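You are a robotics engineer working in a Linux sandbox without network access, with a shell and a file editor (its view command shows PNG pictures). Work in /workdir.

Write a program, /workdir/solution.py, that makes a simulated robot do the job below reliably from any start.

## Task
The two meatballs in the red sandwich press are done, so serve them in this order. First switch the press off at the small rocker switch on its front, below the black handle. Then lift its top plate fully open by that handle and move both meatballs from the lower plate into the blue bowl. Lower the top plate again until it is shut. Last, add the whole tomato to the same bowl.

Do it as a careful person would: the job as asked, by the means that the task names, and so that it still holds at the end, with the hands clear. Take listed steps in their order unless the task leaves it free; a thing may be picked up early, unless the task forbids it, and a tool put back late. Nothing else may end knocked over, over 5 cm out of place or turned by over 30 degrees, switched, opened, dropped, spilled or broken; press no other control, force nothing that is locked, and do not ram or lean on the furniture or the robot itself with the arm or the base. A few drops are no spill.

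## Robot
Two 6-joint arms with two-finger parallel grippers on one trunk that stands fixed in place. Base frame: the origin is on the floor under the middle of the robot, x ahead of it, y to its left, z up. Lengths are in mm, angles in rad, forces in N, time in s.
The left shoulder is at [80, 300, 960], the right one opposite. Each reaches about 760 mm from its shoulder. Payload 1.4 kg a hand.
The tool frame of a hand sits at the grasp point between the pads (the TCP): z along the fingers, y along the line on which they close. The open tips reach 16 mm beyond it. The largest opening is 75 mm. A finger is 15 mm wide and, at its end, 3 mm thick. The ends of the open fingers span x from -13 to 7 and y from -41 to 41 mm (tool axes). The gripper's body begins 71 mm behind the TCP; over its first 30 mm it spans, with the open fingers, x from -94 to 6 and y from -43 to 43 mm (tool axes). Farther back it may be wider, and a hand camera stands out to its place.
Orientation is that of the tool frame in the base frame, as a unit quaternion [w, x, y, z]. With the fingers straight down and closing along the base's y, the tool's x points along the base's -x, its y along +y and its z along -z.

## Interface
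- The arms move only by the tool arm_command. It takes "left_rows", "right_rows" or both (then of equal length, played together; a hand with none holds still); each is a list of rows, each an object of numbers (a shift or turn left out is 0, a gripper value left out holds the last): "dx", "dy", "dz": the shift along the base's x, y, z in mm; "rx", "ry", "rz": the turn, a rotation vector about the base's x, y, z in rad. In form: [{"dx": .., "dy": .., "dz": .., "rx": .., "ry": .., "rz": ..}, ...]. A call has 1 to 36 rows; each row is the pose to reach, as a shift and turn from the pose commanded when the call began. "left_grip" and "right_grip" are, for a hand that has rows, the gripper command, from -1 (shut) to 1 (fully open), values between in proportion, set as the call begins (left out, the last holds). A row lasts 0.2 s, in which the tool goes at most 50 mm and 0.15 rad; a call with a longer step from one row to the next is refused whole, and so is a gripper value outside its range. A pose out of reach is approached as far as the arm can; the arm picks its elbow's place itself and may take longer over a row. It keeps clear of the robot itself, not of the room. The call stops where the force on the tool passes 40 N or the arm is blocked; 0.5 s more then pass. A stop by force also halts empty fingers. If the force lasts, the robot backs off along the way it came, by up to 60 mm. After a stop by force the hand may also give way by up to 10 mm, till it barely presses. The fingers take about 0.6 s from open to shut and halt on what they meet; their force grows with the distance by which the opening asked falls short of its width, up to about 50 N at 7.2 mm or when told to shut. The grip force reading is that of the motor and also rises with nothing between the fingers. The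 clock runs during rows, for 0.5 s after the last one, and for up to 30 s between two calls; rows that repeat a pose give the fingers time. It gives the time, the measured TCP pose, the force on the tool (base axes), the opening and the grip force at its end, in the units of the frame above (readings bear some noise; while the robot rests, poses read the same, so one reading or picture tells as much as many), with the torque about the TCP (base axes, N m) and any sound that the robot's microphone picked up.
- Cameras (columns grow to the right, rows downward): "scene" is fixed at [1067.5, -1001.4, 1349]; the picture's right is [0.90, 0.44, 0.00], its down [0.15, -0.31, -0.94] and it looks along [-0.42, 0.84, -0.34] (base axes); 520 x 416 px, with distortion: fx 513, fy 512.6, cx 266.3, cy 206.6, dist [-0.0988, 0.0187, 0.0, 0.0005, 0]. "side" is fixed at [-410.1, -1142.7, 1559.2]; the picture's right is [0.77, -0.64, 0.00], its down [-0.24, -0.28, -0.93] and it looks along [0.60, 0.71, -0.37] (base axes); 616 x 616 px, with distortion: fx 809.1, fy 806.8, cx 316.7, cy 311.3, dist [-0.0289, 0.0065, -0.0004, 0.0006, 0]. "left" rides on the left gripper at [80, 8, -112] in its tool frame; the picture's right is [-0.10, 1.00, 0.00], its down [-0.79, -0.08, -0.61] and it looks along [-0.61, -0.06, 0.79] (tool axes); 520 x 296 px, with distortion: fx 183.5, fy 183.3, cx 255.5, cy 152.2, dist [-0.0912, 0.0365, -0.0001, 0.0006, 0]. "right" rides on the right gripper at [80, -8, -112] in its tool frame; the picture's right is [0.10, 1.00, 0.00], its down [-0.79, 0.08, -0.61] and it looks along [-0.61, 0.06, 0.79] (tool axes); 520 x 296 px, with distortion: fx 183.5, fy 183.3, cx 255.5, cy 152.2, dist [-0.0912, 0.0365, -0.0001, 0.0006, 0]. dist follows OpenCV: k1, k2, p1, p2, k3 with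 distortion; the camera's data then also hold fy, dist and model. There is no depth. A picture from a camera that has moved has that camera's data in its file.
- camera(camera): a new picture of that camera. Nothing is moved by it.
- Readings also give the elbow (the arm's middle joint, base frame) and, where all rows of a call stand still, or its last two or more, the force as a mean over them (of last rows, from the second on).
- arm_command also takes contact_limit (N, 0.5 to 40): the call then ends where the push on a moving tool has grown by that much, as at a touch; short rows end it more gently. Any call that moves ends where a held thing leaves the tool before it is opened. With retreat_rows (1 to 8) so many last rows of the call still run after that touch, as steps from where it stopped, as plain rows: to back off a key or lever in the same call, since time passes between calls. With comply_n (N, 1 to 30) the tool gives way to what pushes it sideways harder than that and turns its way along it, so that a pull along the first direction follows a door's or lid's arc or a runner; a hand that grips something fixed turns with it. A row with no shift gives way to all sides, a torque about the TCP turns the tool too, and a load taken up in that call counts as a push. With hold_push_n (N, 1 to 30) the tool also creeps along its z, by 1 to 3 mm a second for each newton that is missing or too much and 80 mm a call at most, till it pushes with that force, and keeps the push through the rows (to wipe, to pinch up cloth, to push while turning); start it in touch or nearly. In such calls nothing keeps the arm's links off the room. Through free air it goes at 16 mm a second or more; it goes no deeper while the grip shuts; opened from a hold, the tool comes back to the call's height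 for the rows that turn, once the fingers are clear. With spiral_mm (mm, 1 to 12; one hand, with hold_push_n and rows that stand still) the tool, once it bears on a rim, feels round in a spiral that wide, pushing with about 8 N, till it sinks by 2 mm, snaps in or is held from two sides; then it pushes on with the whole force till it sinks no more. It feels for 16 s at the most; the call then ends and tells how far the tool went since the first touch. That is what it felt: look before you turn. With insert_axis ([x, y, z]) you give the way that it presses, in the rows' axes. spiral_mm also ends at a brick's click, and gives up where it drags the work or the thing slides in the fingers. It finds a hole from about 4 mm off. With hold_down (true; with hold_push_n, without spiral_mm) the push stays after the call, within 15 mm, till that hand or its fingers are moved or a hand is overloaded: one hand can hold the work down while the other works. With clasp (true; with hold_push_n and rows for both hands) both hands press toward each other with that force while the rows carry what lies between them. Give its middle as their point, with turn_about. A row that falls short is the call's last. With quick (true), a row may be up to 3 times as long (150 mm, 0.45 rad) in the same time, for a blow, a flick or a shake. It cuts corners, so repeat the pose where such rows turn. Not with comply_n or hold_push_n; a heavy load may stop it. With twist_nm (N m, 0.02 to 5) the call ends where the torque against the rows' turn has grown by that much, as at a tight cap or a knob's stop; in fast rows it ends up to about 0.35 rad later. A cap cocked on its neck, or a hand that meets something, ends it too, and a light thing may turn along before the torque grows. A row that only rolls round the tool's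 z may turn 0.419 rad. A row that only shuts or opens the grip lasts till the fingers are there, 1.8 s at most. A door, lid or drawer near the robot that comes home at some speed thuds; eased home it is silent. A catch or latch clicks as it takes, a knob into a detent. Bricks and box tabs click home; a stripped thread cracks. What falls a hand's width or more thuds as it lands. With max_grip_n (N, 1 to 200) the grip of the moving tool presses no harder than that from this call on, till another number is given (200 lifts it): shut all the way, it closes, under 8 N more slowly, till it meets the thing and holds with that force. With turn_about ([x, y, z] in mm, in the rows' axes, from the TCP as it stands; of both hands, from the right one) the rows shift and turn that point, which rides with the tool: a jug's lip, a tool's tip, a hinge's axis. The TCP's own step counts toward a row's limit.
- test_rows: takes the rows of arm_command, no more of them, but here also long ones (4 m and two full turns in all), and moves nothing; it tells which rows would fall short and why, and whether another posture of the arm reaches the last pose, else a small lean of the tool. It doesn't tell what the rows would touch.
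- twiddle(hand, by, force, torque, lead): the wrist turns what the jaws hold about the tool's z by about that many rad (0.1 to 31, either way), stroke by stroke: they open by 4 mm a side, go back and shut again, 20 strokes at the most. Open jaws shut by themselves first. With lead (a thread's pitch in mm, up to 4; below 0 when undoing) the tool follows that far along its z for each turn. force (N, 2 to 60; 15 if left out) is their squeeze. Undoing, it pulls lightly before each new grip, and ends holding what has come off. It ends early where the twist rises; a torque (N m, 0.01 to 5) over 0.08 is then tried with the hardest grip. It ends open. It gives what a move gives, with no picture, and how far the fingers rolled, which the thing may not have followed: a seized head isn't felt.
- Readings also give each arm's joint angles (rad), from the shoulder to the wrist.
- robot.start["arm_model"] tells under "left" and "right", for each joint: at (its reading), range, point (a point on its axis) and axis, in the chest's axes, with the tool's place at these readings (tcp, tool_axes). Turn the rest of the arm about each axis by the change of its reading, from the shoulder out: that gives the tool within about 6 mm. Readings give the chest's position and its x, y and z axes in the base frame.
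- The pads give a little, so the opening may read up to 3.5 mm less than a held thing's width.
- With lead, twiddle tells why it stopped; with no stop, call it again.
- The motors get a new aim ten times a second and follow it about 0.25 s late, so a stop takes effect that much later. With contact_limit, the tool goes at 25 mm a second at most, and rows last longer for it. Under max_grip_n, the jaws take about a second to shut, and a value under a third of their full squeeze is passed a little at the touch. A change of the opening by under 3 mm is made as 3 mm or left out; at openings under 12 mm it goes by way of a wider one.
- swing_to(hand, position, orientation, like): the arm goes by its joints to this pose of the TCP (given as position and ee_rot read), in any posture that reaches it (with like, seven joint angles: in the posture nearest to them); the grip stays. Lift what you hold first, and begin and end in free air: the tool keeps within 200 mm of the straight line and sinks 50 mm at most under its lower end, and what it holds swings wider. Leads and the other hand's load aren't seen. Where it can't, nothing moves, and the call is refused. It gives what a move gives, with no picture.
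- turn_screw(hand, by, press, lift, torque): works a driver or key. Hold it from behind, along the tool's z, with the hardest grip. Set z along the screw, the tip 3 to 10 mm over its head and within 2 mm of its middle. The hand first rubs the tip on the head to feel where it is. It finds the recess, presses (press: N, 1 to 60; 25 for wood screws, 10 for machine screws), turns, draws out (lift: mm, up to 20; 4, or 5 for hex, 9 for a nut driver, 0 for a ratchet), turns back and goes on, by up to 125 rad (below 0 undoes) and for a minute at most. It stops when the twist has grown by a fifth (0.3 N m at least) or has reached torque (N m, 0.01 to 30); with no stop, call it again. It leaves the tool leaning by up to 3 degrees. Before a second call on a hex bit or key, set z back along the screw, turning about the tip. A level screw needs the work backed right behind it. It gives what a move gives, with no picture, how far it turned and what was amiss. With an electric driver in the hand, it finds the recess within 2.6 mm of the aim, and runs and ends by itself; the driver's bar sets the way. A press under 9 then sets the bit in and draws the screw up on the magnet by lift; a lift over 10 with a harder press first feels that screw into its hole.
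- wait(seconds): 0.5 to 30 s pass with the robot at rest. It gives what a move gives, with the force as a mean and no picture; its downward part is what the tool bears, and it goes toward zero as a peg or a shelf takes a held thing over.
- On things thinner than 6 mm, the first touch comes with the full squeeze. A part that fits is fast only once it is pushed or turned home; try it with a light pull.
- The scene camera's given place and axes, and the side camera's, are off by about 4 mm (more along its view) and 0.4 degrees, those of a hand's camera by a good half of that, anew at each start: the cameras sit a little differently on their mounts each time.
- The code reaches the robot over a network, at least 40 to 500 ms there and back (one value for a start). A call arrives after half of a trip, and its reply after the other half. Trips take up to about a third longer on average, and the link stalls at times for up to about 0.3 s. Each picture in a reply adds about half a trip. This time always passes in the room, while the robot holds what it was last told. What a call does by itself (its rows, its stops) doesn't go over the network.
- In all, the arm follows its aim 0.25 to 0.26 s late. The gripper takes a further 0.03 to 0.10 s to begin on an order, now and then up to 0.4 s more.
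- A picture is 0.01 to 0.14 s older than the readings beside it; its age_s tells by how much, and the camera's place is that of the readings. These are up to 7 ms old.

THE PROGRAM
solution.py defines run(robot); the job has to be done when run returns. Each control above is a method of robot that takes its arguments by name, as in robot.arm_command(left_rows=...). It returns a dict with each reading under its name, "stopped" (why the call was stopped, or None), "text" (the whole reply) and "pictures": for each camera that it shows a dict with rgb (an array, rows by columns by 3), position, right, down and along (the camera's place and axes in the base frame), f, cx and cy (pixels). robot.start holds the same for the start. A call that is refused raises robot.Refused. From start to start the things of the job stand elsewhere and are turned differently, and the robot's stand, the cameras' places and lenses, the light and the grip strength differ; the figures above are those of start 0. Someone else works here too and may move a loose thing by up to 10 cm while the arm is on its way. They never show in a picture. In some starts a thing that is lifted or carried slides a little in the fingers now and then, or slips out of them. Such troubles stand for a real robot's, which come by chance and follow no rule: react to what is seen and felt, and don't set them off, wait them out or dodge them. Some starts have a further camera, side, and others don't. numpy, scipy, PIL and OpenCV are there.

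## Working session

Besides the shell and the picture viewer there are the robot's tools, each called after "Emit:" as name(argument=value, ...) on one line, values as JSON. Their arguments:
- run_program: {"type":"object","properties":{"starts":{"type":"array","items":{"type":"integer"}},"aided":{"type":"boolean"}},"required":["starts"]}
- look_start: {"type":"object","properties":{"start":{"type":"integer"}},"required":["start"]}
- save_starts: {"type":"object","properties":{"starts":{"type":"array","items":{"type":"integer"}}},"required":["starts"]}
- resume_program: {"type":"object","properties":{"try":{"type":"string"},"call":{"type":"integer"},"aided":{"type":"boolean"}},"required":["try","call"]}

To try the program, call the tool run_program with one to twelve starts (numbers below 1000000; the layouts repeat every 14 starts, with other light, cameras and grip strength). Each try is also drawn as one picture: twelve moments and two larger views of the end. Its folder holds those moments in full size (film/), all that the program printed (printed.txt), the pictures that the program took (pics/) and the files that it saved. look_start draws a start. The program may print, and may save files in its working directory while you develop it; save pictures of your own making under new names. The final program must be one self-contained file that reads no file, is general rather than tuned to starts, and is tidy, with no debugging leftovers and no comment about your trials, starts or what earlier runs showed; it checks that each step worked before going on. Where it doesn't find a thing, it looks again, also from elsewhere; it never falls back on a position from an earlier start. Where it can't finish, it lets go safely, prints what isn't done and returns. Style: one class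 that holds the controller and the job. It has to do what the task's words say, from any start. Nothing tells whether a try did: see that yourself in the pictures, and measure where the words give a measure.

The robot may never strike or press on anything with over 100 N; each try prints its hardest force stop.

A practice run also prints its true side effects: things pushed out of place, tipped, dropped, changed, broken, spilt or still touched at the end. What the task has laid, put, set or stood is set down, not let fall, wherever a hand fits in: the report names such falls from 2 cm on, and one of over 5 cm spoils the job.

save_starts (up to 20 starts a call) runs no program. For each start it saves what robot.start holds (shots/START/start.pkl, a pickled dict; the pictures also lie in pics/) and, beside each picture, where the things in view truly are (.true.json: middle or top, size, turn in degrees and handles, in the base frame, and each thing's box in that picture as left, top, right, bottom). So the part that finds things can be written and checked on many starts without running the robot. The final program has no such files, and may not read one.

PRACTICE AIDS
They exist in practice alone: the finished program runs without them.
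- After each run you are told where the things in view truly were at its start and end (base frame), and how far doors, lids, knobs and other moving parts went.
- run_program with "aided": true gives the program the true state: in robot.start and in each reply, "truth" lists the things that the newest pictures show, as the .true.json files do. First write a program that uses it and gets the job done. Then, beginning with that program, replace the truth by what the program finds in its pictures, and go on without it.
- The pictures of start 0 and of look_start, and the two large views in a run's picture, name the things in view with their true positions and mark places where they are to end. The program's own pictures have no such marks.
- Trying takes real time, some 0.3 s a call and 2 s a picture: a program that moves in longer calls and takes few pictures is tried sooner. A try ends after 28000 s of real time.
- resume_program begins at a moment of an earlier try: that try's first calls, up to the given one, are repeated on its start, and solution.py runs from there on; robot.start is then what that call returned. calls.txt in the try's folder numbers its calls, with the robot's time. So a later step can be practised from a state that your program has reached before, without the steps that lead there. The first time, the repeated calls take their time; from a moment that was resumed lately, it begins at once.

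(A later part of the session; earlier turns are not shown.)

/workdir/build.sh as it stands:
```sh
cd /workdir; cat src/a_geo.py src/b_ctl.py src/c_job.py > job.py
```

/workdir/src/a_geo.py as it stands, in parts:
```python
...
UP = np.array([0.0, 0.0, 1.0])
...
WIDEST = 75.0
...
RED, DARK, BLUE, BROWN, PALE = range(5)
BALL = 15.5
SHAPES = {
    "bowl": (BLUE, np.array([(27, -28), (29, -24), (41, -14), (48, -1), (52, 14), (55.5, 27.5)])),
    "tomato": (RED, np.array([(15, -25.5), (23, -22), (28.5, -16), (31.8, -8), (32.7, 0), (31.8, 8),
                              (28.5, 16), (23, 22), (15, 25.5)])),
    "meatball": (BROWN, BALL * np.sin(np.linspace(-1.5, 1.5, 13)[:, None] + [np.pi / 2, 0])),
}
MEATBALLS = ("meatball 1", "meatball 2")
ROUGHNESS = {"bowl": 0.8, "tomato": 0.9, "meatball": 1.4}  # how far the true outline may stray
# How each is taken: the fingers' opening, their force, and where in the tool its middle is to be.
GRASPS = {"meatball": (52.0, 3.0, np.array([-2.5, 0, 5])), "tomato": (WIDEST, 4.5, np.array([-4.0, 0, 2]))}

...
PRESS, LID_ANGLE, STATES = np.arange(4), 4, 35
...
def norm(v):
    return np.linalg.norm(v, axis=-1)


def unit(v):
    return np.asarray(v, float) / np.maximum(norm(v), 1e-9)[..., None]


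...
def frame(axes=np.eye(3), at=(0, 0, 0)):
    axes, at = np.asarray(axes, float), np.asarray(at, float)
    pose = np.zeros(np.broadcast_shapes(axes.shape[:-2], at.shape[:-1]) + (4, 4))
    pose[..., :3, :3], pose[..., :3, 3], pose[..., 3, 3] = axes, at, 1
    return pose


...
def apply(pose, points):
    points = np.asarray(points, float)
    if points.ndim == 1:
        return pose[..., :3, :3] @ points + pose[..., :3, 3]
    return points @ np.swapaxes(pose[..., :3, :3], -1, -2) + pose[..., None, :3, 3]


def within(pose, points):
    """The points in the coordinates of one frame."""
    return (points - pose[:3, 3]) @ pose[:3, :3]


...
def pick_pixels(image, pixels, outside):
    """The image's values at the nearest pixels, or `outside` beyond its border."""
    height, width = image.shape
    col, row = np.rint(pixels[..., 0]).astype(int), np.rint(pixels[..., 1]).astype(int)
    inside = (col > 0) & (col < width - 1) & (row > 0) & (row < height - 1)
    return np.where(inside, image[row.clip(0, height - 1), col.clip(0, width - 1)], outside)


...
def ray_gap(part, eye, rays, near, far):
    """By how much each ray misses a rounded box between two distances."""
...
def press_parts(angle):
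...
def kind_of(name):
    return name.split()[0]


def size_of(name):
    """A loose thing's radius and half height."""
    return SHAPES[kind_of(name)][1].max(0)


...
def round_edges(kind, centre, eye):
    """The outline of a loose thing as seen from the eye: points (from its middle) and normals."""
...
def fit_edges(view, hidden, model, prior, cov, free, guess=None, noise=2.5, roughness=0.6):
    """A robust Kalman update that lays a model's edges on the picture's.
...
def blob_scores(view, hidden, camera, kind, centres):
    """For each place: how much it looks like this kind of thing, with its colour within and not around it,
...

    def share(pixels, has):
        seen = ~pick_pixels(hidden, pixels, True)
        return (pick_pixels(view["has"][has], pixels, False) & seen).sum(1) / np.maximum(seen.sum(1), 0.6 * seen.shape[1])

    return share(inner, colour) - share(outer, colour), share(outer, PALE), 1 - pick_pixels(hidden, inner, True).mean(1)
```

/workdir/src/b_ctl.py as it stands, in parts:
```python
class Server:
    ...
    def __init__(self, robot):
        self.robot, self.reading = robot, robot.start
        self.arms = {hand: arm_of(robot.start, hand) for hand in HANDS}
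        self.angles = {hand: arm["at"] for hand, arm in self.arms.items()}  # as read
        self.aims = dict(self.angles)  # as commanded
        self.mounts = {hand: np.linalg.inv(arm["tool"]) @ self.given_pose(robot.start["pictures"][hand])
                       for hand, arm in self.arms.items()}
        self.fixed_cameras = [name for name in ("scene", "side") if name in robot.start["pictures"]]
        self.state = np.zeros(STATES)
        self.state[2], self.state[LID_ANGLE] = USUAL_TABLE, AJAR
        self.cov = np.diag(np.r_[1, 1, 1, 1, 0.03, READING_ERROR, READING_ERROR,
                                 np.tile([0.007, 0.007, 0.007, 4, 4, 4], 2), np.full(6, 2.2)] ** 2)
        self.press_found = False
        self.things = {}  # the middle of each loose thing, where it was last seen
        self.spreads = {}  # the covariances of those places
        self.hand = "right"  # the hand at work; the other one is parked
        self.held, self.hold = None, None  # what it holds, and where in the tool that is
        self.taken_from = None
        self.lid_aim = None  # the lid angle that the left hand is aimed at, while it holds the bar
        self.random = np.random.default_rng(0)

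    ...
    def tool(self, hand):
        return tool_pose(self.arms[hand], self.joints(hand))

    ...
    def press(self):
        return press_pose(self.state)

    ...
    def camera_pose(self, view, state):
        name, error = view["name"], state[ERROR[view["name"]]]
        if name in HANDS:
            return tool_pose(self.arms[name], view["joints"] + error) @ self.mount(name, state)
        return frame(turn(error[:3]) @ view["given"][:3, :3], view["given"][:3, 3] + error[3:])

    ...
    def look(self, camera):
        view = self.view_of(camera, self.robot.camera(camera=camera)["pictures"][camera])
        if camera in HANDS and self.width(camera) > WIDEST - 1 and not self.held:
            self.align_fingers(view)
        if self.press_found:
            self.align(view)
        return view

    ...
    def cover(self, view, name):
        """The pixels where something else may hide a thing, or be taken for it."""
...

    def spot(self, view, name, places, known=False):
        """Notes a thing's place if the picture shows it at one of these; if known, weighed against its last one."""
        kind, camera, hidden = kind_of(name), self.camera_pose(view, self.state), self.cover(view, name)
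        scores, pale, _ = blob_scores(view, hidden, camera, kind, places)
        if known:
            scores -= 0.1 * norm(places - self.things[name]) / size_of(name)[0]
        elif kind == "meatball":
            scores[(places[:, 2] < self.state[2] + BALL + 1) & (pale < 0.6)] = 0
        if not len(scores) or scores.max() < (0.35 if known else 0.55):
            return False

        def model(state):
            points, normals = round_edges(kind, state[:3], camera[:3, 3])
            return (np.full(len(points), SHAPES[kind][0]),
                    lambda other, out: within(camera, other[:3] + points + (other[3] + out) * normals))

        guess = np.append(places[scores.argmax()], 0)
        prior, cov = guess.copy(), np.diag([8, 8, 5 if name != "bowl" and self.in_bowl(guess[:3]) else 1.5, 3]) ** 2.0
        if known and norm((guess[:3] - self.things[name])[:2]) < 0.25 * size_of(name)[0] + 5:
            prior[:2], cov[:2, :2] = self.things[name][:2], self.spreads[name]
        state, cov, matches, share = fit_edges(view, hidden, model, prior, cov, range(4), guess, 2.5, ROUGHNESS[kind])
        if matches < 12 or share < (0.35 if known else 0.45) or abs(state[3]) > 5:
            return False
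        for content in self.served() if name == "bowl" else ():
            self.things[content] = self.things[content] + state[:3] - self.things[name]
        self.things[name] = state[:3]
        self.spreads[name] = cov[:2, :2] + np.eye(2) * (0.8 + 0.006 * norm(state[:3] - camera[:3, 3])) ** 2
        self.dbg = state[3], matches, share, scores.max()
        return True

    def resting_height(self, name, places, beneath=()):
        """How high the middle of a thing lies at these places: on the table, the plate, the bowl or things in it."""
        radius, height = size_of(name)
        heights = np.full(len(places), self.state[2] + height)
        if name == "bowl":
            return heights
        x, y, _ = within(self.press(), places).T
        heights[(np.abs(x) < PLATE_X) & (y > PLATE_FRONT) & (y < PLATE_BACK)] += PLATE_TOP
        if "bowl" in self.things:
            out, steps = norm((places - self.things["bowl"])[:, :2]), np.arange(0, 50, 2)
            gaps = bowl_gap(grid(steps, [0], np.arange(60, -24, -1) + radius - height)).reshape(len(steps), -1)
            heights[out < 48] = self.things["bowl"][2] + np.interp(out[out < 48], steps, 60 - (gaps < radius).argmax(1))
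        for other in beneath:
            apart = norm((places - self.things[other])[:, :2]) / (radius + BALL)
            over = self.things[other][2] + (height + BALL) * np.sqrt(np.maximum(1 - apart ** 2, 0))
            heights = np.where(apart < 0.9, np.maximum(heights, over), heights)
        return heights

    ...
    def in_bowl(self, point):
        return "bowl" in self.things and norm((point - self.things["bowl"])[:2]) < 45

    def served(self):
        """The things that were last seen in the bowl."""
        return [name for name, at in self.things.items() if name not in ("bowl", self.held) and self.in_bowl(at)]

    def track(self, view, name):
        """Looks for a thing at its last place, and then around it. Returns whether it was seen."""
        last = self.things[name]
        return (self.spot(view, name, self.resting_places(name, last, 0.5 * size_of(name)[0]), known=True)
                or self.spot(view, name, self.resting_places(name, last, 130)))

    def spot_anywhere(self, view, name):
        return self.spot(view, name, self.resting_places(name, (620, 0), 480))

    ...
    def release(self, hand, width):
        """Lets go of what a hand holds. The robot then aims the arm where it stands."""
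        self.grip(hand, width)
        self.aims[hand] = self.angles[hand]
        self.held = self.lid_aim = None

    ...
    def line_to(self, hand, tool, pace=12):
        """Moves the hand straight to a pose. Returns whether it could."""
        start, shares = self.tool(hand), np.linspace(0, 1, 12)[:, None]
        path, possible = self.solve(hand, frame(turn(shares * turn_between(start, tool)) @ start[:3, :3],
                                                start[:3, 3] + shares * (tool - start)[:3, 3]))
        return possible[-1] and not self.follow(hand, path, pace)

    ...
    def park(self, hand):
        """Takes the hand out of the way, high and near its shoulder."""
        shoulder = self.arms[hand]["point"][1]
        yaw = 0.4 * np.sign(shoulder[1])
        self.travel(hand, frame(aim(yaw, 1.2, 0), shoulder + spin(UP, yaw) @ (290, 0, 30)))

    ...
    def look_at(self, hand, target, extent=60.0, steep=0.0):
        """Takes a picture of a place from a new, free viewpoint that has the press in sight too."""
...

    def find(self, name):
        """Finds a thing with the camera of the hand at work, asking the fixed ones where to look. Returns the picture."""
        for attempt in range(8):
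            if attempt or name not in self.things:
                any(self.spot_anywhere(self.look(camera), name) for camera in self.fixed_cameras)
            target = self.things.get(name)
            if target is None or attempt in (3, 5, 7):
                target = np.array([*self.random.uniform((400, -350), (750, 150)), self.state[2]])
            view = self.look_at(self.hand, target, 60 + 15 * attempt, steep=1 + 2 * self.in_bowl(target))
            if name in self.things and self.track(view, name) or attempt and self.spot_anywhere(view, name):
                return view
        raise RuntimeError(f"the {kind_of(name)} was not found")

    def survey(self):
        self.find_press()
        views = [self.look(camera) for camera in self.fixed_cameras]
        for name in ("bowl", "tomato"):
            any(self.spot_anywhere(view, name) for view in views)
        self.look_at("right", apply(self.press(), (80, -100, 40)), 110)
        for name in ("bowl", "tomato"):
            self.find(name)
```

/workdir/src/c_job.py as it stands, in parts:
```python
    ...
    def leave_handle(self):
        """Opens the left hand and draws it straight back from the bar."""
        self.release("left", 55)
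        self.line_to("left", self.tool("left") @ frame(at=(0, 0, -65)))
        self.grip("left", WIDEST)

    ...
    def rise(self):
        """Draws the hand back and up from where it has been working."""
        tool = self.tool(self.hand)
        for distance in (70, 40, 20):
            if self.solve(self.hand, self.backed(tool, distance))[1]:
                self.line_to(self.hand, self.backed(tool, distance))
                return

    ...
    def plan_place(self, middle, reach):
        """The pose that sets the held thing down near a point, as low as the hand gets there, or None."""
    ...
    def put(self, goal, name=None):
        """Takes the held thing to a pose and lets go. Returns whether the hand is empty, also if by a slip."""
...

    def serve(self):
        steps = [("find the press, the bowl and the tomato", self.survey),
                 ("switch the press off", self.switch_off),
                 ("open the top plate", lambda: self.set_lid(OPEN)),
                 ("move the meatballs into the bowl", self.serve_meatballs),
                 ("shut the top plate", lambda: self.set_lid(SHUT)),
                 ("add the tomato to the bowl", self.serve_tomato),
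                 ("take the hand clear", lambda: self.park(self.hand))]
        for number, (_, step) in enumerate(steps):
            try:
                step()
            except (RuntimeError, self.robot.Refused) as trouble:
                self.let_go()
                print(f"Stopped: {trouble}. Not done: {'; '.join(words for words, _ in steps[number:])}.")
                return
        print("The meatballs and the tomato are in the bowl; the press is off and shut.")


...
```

View /workdir/v/ov.png

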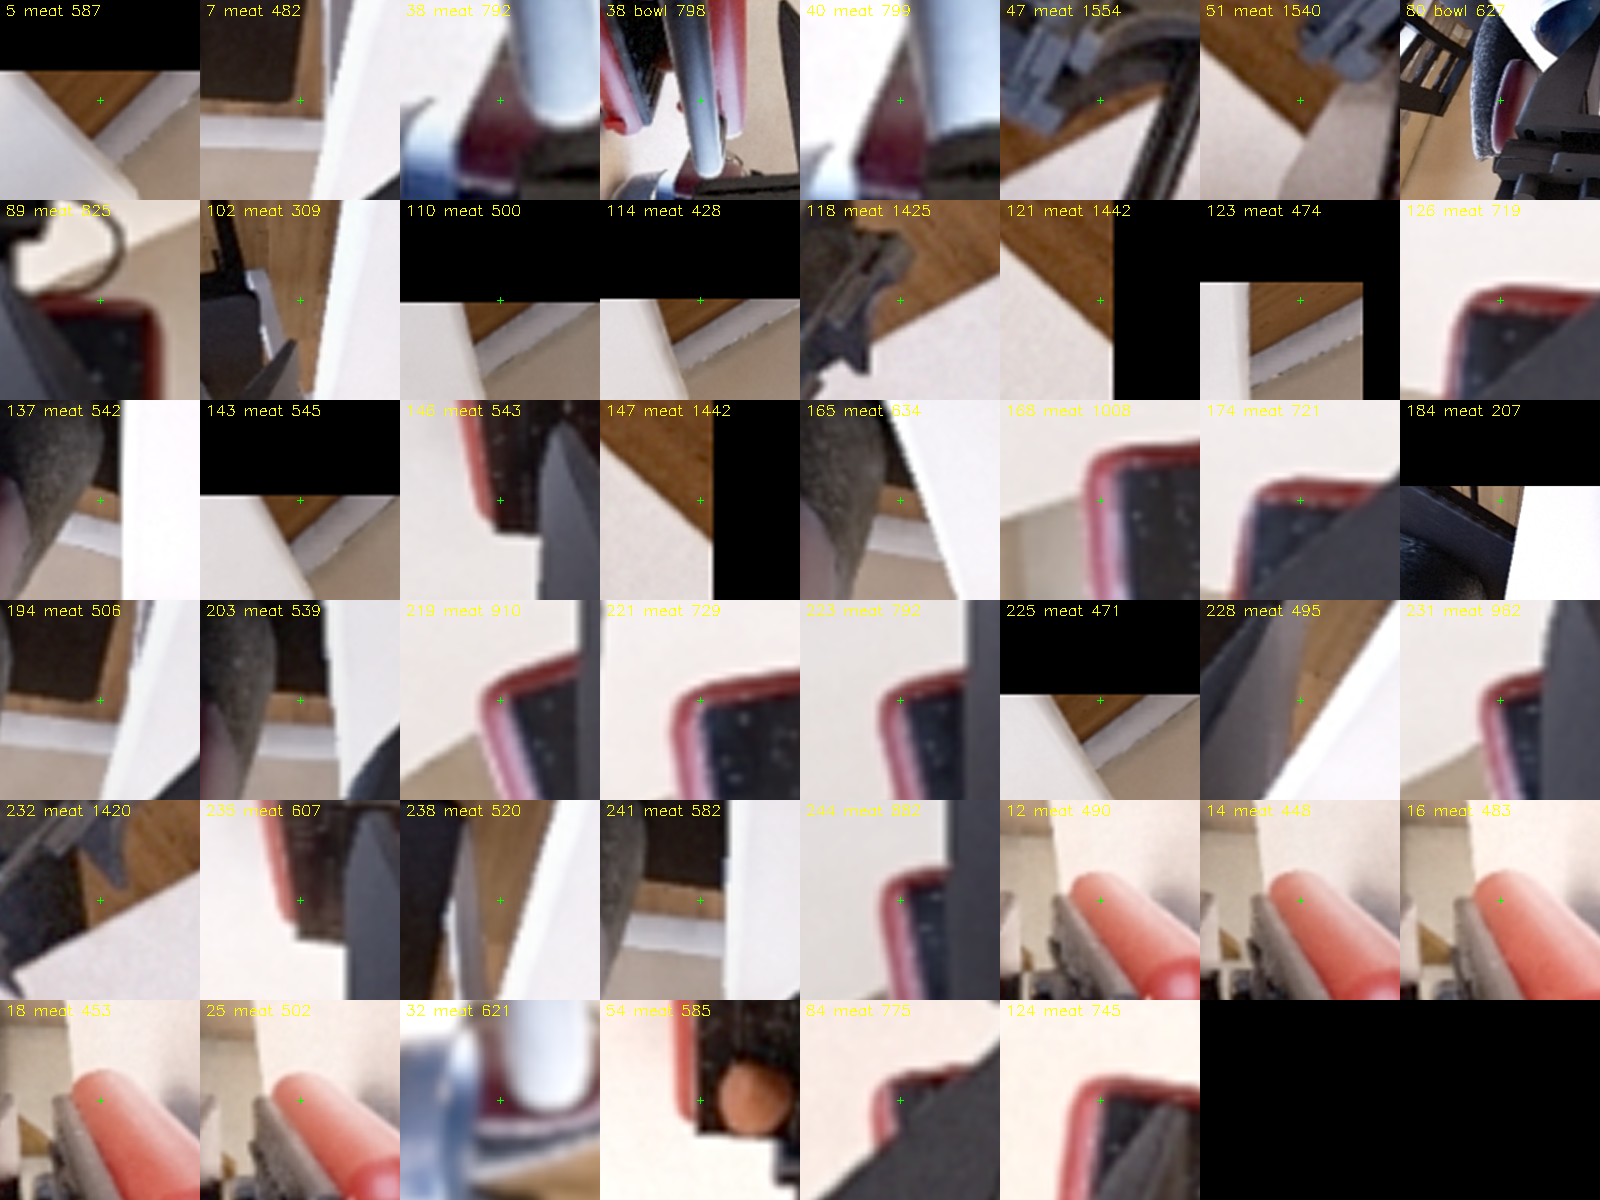

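```bash
cd /workdir; python - <<'E'
p='src/a_geo.py'; s=open(p).read()
s=s.replace('''ROUGHNESS = {"bowl": 0.8, "tomato": 0.9, "meatball": 1.4}  # how far the true outline may stray
''','''ROUGHNESS = {"bowl": 0.8, "tomato": 0.9, "meatball": 1.4}  # how far the true outline may stray
SWELL = {"bowl": 0.7, "tomato": 0.9, "meatball": 3.0}  # how much larger or smaller the thing may look
''')
s=s.replace('''    def share(pixels, has):
        seen = ~pick_pixels(hidden, pixels, True)
        return (pick_pixels(view["has"][has], pixels, False) & seen).sum(1) / np.maximum(seen.sum(1), 0.6 * seen.shape[1])

    return share(inner, colour) - share(outer, colour), share(outer, PALE), 1 - pick_pixels(hidden, inner, True).mean(1)
''','''    def share(pixels, has, least=0.6):
        seen = ~pick_pixels(hidden, pixels, True)
        return (pick_pixels(view["has"][has], pixels, False) & seen).mean(1) / np.maximum(seen.mean(1), least)

    in_sight = 1 - pick_pixels(hidden, inner, True).mean(1)
    return share(inner, colour) - share(outer, colour), share(outer, PALE, 1), in_sight
''')
open(p,'w').write(s)
p='src/b_ctl.py'; s=open(p).read()
old=s[s.index("    def spot(self"):s.index("    def resting_height(")]
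new='''    def spot(self, view, name, places, known=False):
        """Notes a thing's place if the picture shows it at one of these; if known, weighed against its last one."""
        kind, camera, hidden = kind_of(name), self.camera_pose(view, self.state), self.cover(view, name)
        scores, pale, _ = blob_scores(view, hidden, camera, kind, places)
        if known:
            scores -= 0.1 * norm(places - self.things[name]) / size_of(name)[0]
        else:
            scores[(places[:, 2] < self.state[2] + BALL + 1) & (pale < 0.65)] = 0
            scores -= 0.3 * sum(norm(places - mistake) < 30 for mistake in self.mistakes)
        likely = np.flatnonzero(scores > (0.35 if known else 0.55))
        likely = likely[self.past_press(camera[:3, 3], places[likely])]
        if not len(likely):
            return False

        def model(state):
            points, normals = round_edges(kind, state[:3], camera[:3, 3])
            return (np.full(len(points), SHAPES[kind][0]),
                    lambda other, out: within(camera, other[:3] + points + (other[3] + out) * normals))

        guess = np.append(places[likely[scores[likely].argmax()]], 0)
        heaped = name != "bowl" and self.in_bowl(guess[:3])
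        prior, cov = guess.copy(), np.diag([8, 8, 5 if heaped else 1.5, SWELL[kind]]) ** 2
        if known and norm((guess[:3] - self.things[name])[:2]) < 0.25 * size_of(name)[0] + 5:
            prior[:2], cov[:2, :2] = self.things[name][:2], self.spreads[name]
        state, cov, matches, share = fit_edges(view, hidden, model, prior, cov, range(4), guess, 2.5, ROUGHNESS[kind])
        if matches < 12 or share < (0.35 if known else 0.45) or state[3] < -3:
            return False
        for content in self.served() if name == "bowl" else ():
            self.things[content] = self.things[content] + state[:3] - self.things[name]
        self.things[name] = state[:3]
        self.spreads[name] = cov[:2, :2] + np.eye(2) * (0.8 + 0.006 * norm(state[:3] - camera[:3, 3])) ** 2
        self.dbg = state[3], matches, share, scores.max()
        return True

    def past_press(self, eye, places):
        """Which places are not behind the press, as seen from the eye."""
        eye, places, parts = within(self.press(), eye), within(self.press(), places), press_parts(self.state[LID_ANGLE])
        return np.min([ray_gap(parts[name], eye, unit(places - eye), 0, norm(places - eye))
                       for name in ("base", "lid")], 0) > 0

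'''
s=s.replace(old,new)
old=s[s.index("    def find(self, name)"):s.index("    def survey(")]
new='''    def find(self, name):
        """Finds a thing and makes sure of it from near by, with the hand at work. Returns that picture."""
        located, self.mistakes = name in self.things, []
        for attempt in range(12):
            located = located or any(self.spot_anywhere(self.look(camera), name) for camera in self.fixed_cameras)
            if not located or attempt % 4 == 3:
                target = np.array([*self.random.uniform((400, -300), (750, 300)), self.state[2]])
                located = self.spot_anywhere(self.look_at(self.hand, target, 130, steep=1), name) or located
            if not located and attempt % 2 == 0 or name not in self.things:
                continue
            target = self.things[name]
            view = self.look_at(self.hand, target, 60 + 5 * attempt, steep=1 + 2 * self.in_bowl(target))
            located = self.track(view, name)
            if not located:
                self.mistakes.append(target)
            elif norm(self.things[name] - target) < 25:
                self.mistakes = []
                return view
        raise RuntimeError(f"the {kind_of(name)} was not found")

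'''
s=s.replace(old,new)
s=s.replace('''        self.hand = "right"  # the hand''','''        self.mistakes = []  # places where the thing that is being sought turned out not to be
        self.hand = "right"  # the hand''')
open(p,'w').write(s)
p='src/c_job.py'; s=open(p).read()
s=s.replace('''        pass

    def serve(self):''','''        for step in (self.set_down, self.give_up_handle, lambda: self.park(self.hand)):
            try:
                step()
            except (RuntimeError, self.robot.Refused) as trouble:
                print(f"While letting go: {trouble}.")

    def set_down(self):
        """Puts a held thing back where it was taken from, or else lowers it where the hand is."""
        goal = self.held and self.plan_place(self.taken_from, 1)
        if self.held and (goal is None or not self.put(goal)):
            centre = apply(self.tool(self.hand), self.hold)
            drop = centre[2] - self.resting_height(self.held, centre[None], self.served())[0]
            self.line_to(self.hand, frame(at=-drop * UP) @ self.tool(self.hand), 6)
            self.release(self.hand, WIDEST)
            self.rise()

    def give_up_handle(self):
        if self.lid_aim is not None:
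            self.leave_handle()

    def serve(self):''')
open(p,'w').write(s)
E
sh build.sh; cd dev; python fp.py 1 007_start4 007_start8; python trk.py 007_start4 007_start8 2>&1 | cut -c8- | awk 'NR%3==0'
```

```text
007_start4 112 right meatball 9 [ 861. -270.  755.] range 576 [ 0.9 24.   0.5  0.6]
007_start4 114 right meatball 9 [276. 318. 754.] range 433 [-1.9 19.   0.7  0.6]
007_start4 203 right meatball 9 [ 883. -267.  755.] range 547 [-2.2 30.   0.6  0.6]
rt4 65  m1t [ 1.  5. -0.] r+2.1 m2t [ 0.  4. -1.] r+2.0
rt4 71  m1t [ 1.  5. -1.] r+1.2 m2t [-0.  4. -0.] r+1.4
rt4 80 held bt [ 1.  1. -1.] r+0.0
rt4 89  bt [ 2. -0. -1.] r-0.3 m1t [ 2.  1. -0.] r+3.7 m2t(in) [8. 1. 1.] r-1.7
rt4 96  bt [ 2. -2. -1.] r-0.3 m1t [ 2.  3. -0.] r+3.1 m2t(in) [ 6.  2. -0.] r-0.8
rt4 105  bt [-0.  1. -1.] r-0.2 m2t(in) [ 2.  5. -1.] r-0.4
rt4 112  bt [ 2. -1. -1.] r-0.3 m1t [ 2.  2. -0.] r+3.3 m2t(in) [4. 1. 1.] r-0.5
rt4 120  bt [ 3. -2. -1.] r-0.5 m1t [ 4.  3. -0.] r+3.0 m2t(in) [ 4. -0. -0.] r+0.1
rt4 128  m1t [ 4.  2. -0.] r+1.6
rt4 134  m1t [ 4.  4. -0.] r+0.8
rt4 141  bt [ 2. -1. -1.] r-0.3 m1t [ 2.  4. -0.] r+1.0 m2t(in) [4. 1. 1.] r-0.3
rt4 149  bt [ 3. -1. -1.] r-0.4 m1t [ 3.  4. -1.] r+2.2 m2t(in) [ 5.  1. -0.] r-0.3
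rt4 156  m1t [ 2.  3. -0.] r+1.5
rt4 163  bt [ 2. -2. -1.] r-0.4 m1t [ 3.  2. -1.] r+2.6 m2t(in) [ 6.  1. -1.] r-0.0
rt4 171  bt [ 2. -1. -1.] r-0.4 m1t [ 3.  2. -1.] r+2.7 m2t(in) [ 5.  1. -0.] r-0.3
rt4 178  m1t [ 5.  2. -0.] r+1.4
rt4 186 held bt [ 1.  0. -1.] r-0.3
rt4 194 held bt [ 3. -2. -0.] r-0.2
rt4 200 held bt [ 3.  1. -1.] r-0.0
rt4 207 held bt [ 2.  1. -1.] r-0.3
rt4 213 held bt [ 2.  1. -2.] r-0.4
rt4 223  bt [ 3. -1. -1.] r-0.3 m1a(in) [ 9.  5. -0.] r-0.8 m2t(in) [ 3. -1.  4.] r+1.1
rt4 231  bt [ 3. -0. -1.] r-0.3
rt4 241  bt [ 3. -0. -1.] r-0.4 m1t(in) [9. 8. 0.] r+0.2 m2t(in) [ 3. -1.  4.] r+1.2
rt8 57  m2t [-3. -3.  1.] r+1.1
rt8 64  bt [ 4. -2. -1.] r-0.2 m1t [ 1. -0. -0.] r+0.0 m2t [ 2. -2.  2.] r+4.9
rt8 72  bt [ 4.  1. -2.] r-0.3 tt [ 1. -3. -1.] r-0.1 m1t [ 3. -9. -1.] r+1.4 m2t [2. 1. 1.] r+4.5
rt8 79  m2t [-1.  1.  1.] r+0.7
rt8 87  m2t [-2.  1.  1.] r+0.4
rt8 94  bt [ 1. -1. -1.] r-0.4 m1t [ 2.  1. -0.] r+3.7 m2t [ 2. -0.  1.] r+5.3
rt8 102  bt [ 4. -1. -0.] r-0.2 tt [ 2. -2. -0.] r-0.3 m1t [ 2. -1. -1.] r+0.7 m2t [1. 0. 1.] r+2.8
rt8 109  m2t [-4.  0.  0.] r+0.6
rt8 117  m2t [-2. -0. -0.] r+1.1
rt8 124  m1t [ 3. -0. -0.] r+0.9 m2t [ 2. -1.  1.] r+4.6
```

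Emit:
run_program(starts=[0,4,8], aided=true)

```text
start 0: the program ran to its end; ended at 288 s after 170 calls; force stops 0; side effects: meatball was let fall 3 cm into its place; picture: runs/008_start0/film.png
truly, at the start (base frame, mm): sandwich press switch middle [580.0, 2.0, 767.0], turned to 7.0 degrees (shut -7.0, open 7.0); sandwich press plate middle [614.0, 160.0, 851.0], turned to 7.4 degrees (shut 0.0, open 100.0); meatball middle [617.0, 51.0, 815.0], turned 79.0 degrees; blue rice bowl middle [768.0, -121.0, 768.0], turned 94.0 degrees; meatball middle [562.0, 111.0, 815.0], turned -88.0 degrees; tomato middle [504.0, -86.0, 766.0], turned 19.0 degrees; sandwich press middle [629.0, 171.0, 774.0], turned -55.0 degrees; sandwich press cord middle [757.0, 331.0, 775.0]
truly, at the end (base frame, mm): sandwich press switch middle [580.0, 2.0, 768.0], turned to -7.0 degrees (shut -7.0, open 7.0); sandwich press plate middle [611.0, 157.0, 833.0], turned to -0.0 degrees (shut 0.0, open 100.0); meatball middle [784.0, -125.0, 761.0], turned 33.0 degrees; blue rice bowl middle [767.0, -121.0, 768.0], turned 97.0 degrees; meatball middle [755.0, -109.0, 760.0], turned -164.0 degrees; tomato middle [754.0, -135.0, 802.0], turned 5.0 degrees; sandwich press middle [629.0, 171.0, 774.0], turned -55.0 degrees
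truly, parts that move: sandwich press switch turns from -7 (shut) to 7 (open) degrees: 7 at the start, -7 to 7 on the way, -7 at the end; sandwich press plate turns from 0 (shut) to 100 (open) degrees: 7.4 at the start, -0 to 100 on the way, -0 at the end
    spot tomato right known @press [323.3 -71.4  61.6] err [ 1.   1.7 -0.4]
[170] t=288.1 right n=26 p=[ 358.  -414.7  992.6] F=[ 0.6 -1.2  1. ] w=70.7 f=0.1 
The meatballs and the tomato are in the bowl; the press is off and shut.
 calls 171

start 4: the program ran to its end; ended at 268 s after 173 calls; force stops 0; side effects: none; picture: runs/008_start4/film.png
truly, at the start (base frame, mm): sandwich press switch middle [530.0, 2.0, 767.0], turned to 7.0 degrees (shut -7.0, open 7.0); sandwich press plate middle [564.0, 160.0, 851.0], turned to 7.4 degrees (shut 0.0, open 100.0); meatball middle [559.0, 64.0, 815.0], turned -28.0 degrees; blue rice bowl middle [588.0, -133.0, 768.0], turned 130.0 degrees; meatball middle [506.0, 136.0, 815.0], turned -168.0 degrees; tomato middle [366.0, -194.0, 766.0], turned 28.0 degrees; sandwich press middle [579.0, 171.0, 774.0], turned -55.0 degrees; sandwich press cord middle [707.0, 331.0, 775.0]; sandwich press plug middle [800.0, 350.0, 754.0], turned -90.0 degrees
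truly, at the end (base frame, mm): sandwich press switch middle [530.0, 2.0, 768.0], turned to -7.0 degrees (shut -7.0, open 7.0); sandwich press plate middle [561.0, 157.0, 833.0], turned to -0.0 degrees (shut 0.0, open 100.0); meatball middle [602.0, -127.0, 760.0], turned -60.0 degrees; blue rice bowl middle [586.0, -136.0, 768.0], turned 127.0 degrees; meatball middle [581.0, -151.0, 760.0], turned -108.0 degrees; tomato middle [573.0, -128.0, 795.0], turned 13.0 degrees; sandwich press middle [579.0, 171.0, 774.0], turned -55.0 degrees; sandwich press cord middle [707.0, 331.0, 775.0]
truly, parts that move: sandwich press switch turns from -7 (shut) to 7 (open) degrees: 7 at the start, -7 to 7 on the way, -7 at the end; sandwich press plate turns from 0 (shut) to 100 (open) degrees: 7.4 at the start, -0 to 100 on the way, -0 at the end
    spot tomato right 2241 @press [ 240.2 -179.8   63.4] err [-1.3 -3.3  8.4]
[173] t=267.8 right n=13 p=[ 353.6 -417.9  996.3] F=[ 3.8 -0.8  2.1] w=70.6 f=0.0 
The meatballs and the tomato are in the bowl; the press is off and shut.
 calls 174

start 8: the program ran to its end; ended at 300 s after 195 calls; force stops 0; side effects: meatball was let fall 3 cm into its place; picture: runs/008_start8/film.png
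truly, at the start (base frame, mm): sandwich press switch middle [580.0, 2.0, 767.0], turned to 7.0 degrees (shut -7.0, open 7.0); sandwich press plate middle [614.0, 160.0, 852.0], turned to 8.0 degrees (shut 0.0, open 100.0); meatball middle [619.0, 38.0, 815.0], turned -40.0 degrees; blue rice bowl middle [753.0, -168.0, 768.0], turned 130.0 degrees; meatball middle [537.0, 191.0, 815.0], turned -160.0 degrees; tomato middle [552.0, -96.0, 766.0], turned 95.0 degrees; sandwich press middle [629.0, 171.0, 774.0], turned -55.0 degrees; sandwich press cord middle [757.0, 331.0, 775.0]
truly, at the end (base frame, mm): sandwich press switch middle [580.0, 2.0, 768.0], turned to -7.0 degrees (shut -7.0, open 7.0); sandwich press plate middle [610.0, 157.0, 833.0], turned to -0.0 degrees (shut 0.0, open 100.0); meatball middle [733.0, -180.0, 763.0], turned -31.0 degrees; blue rice bowl middle [738.0, -163.0, 768.0], turned 134.0 degrees; meatball middle [726.0, -148.0, 760.0], turned 78.0 degrees; tomato middle [752.0, -156.0, 795.0], turned 103.0 degrees; sandwich press middle [629.0, 171.0, 774.0], turned -55.0 degrees
truly, parts that move: sandwich press switch turns from -7 (shut) to 7 (open) degrees: 7 at the start, -7 to 7 on the way, -7 at the end; sandwich press plate turns from 0 (shut) to 100 (open) degrees: 8 at the start, -0 to 100 on the way, -0 at the end
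    spot tomato right known @press [336.2 -96.7  64.6] err [-2.2 -9.9  9.6]
[195] t=299.7 right n=21 p=[ 354.  -415.5  999.4] F=[ 4.  -0.6  1.7] w=72.5 f=0.0 
The meatballs and the tomato are in the bowl; the press is off and shut.
 calls 196
```

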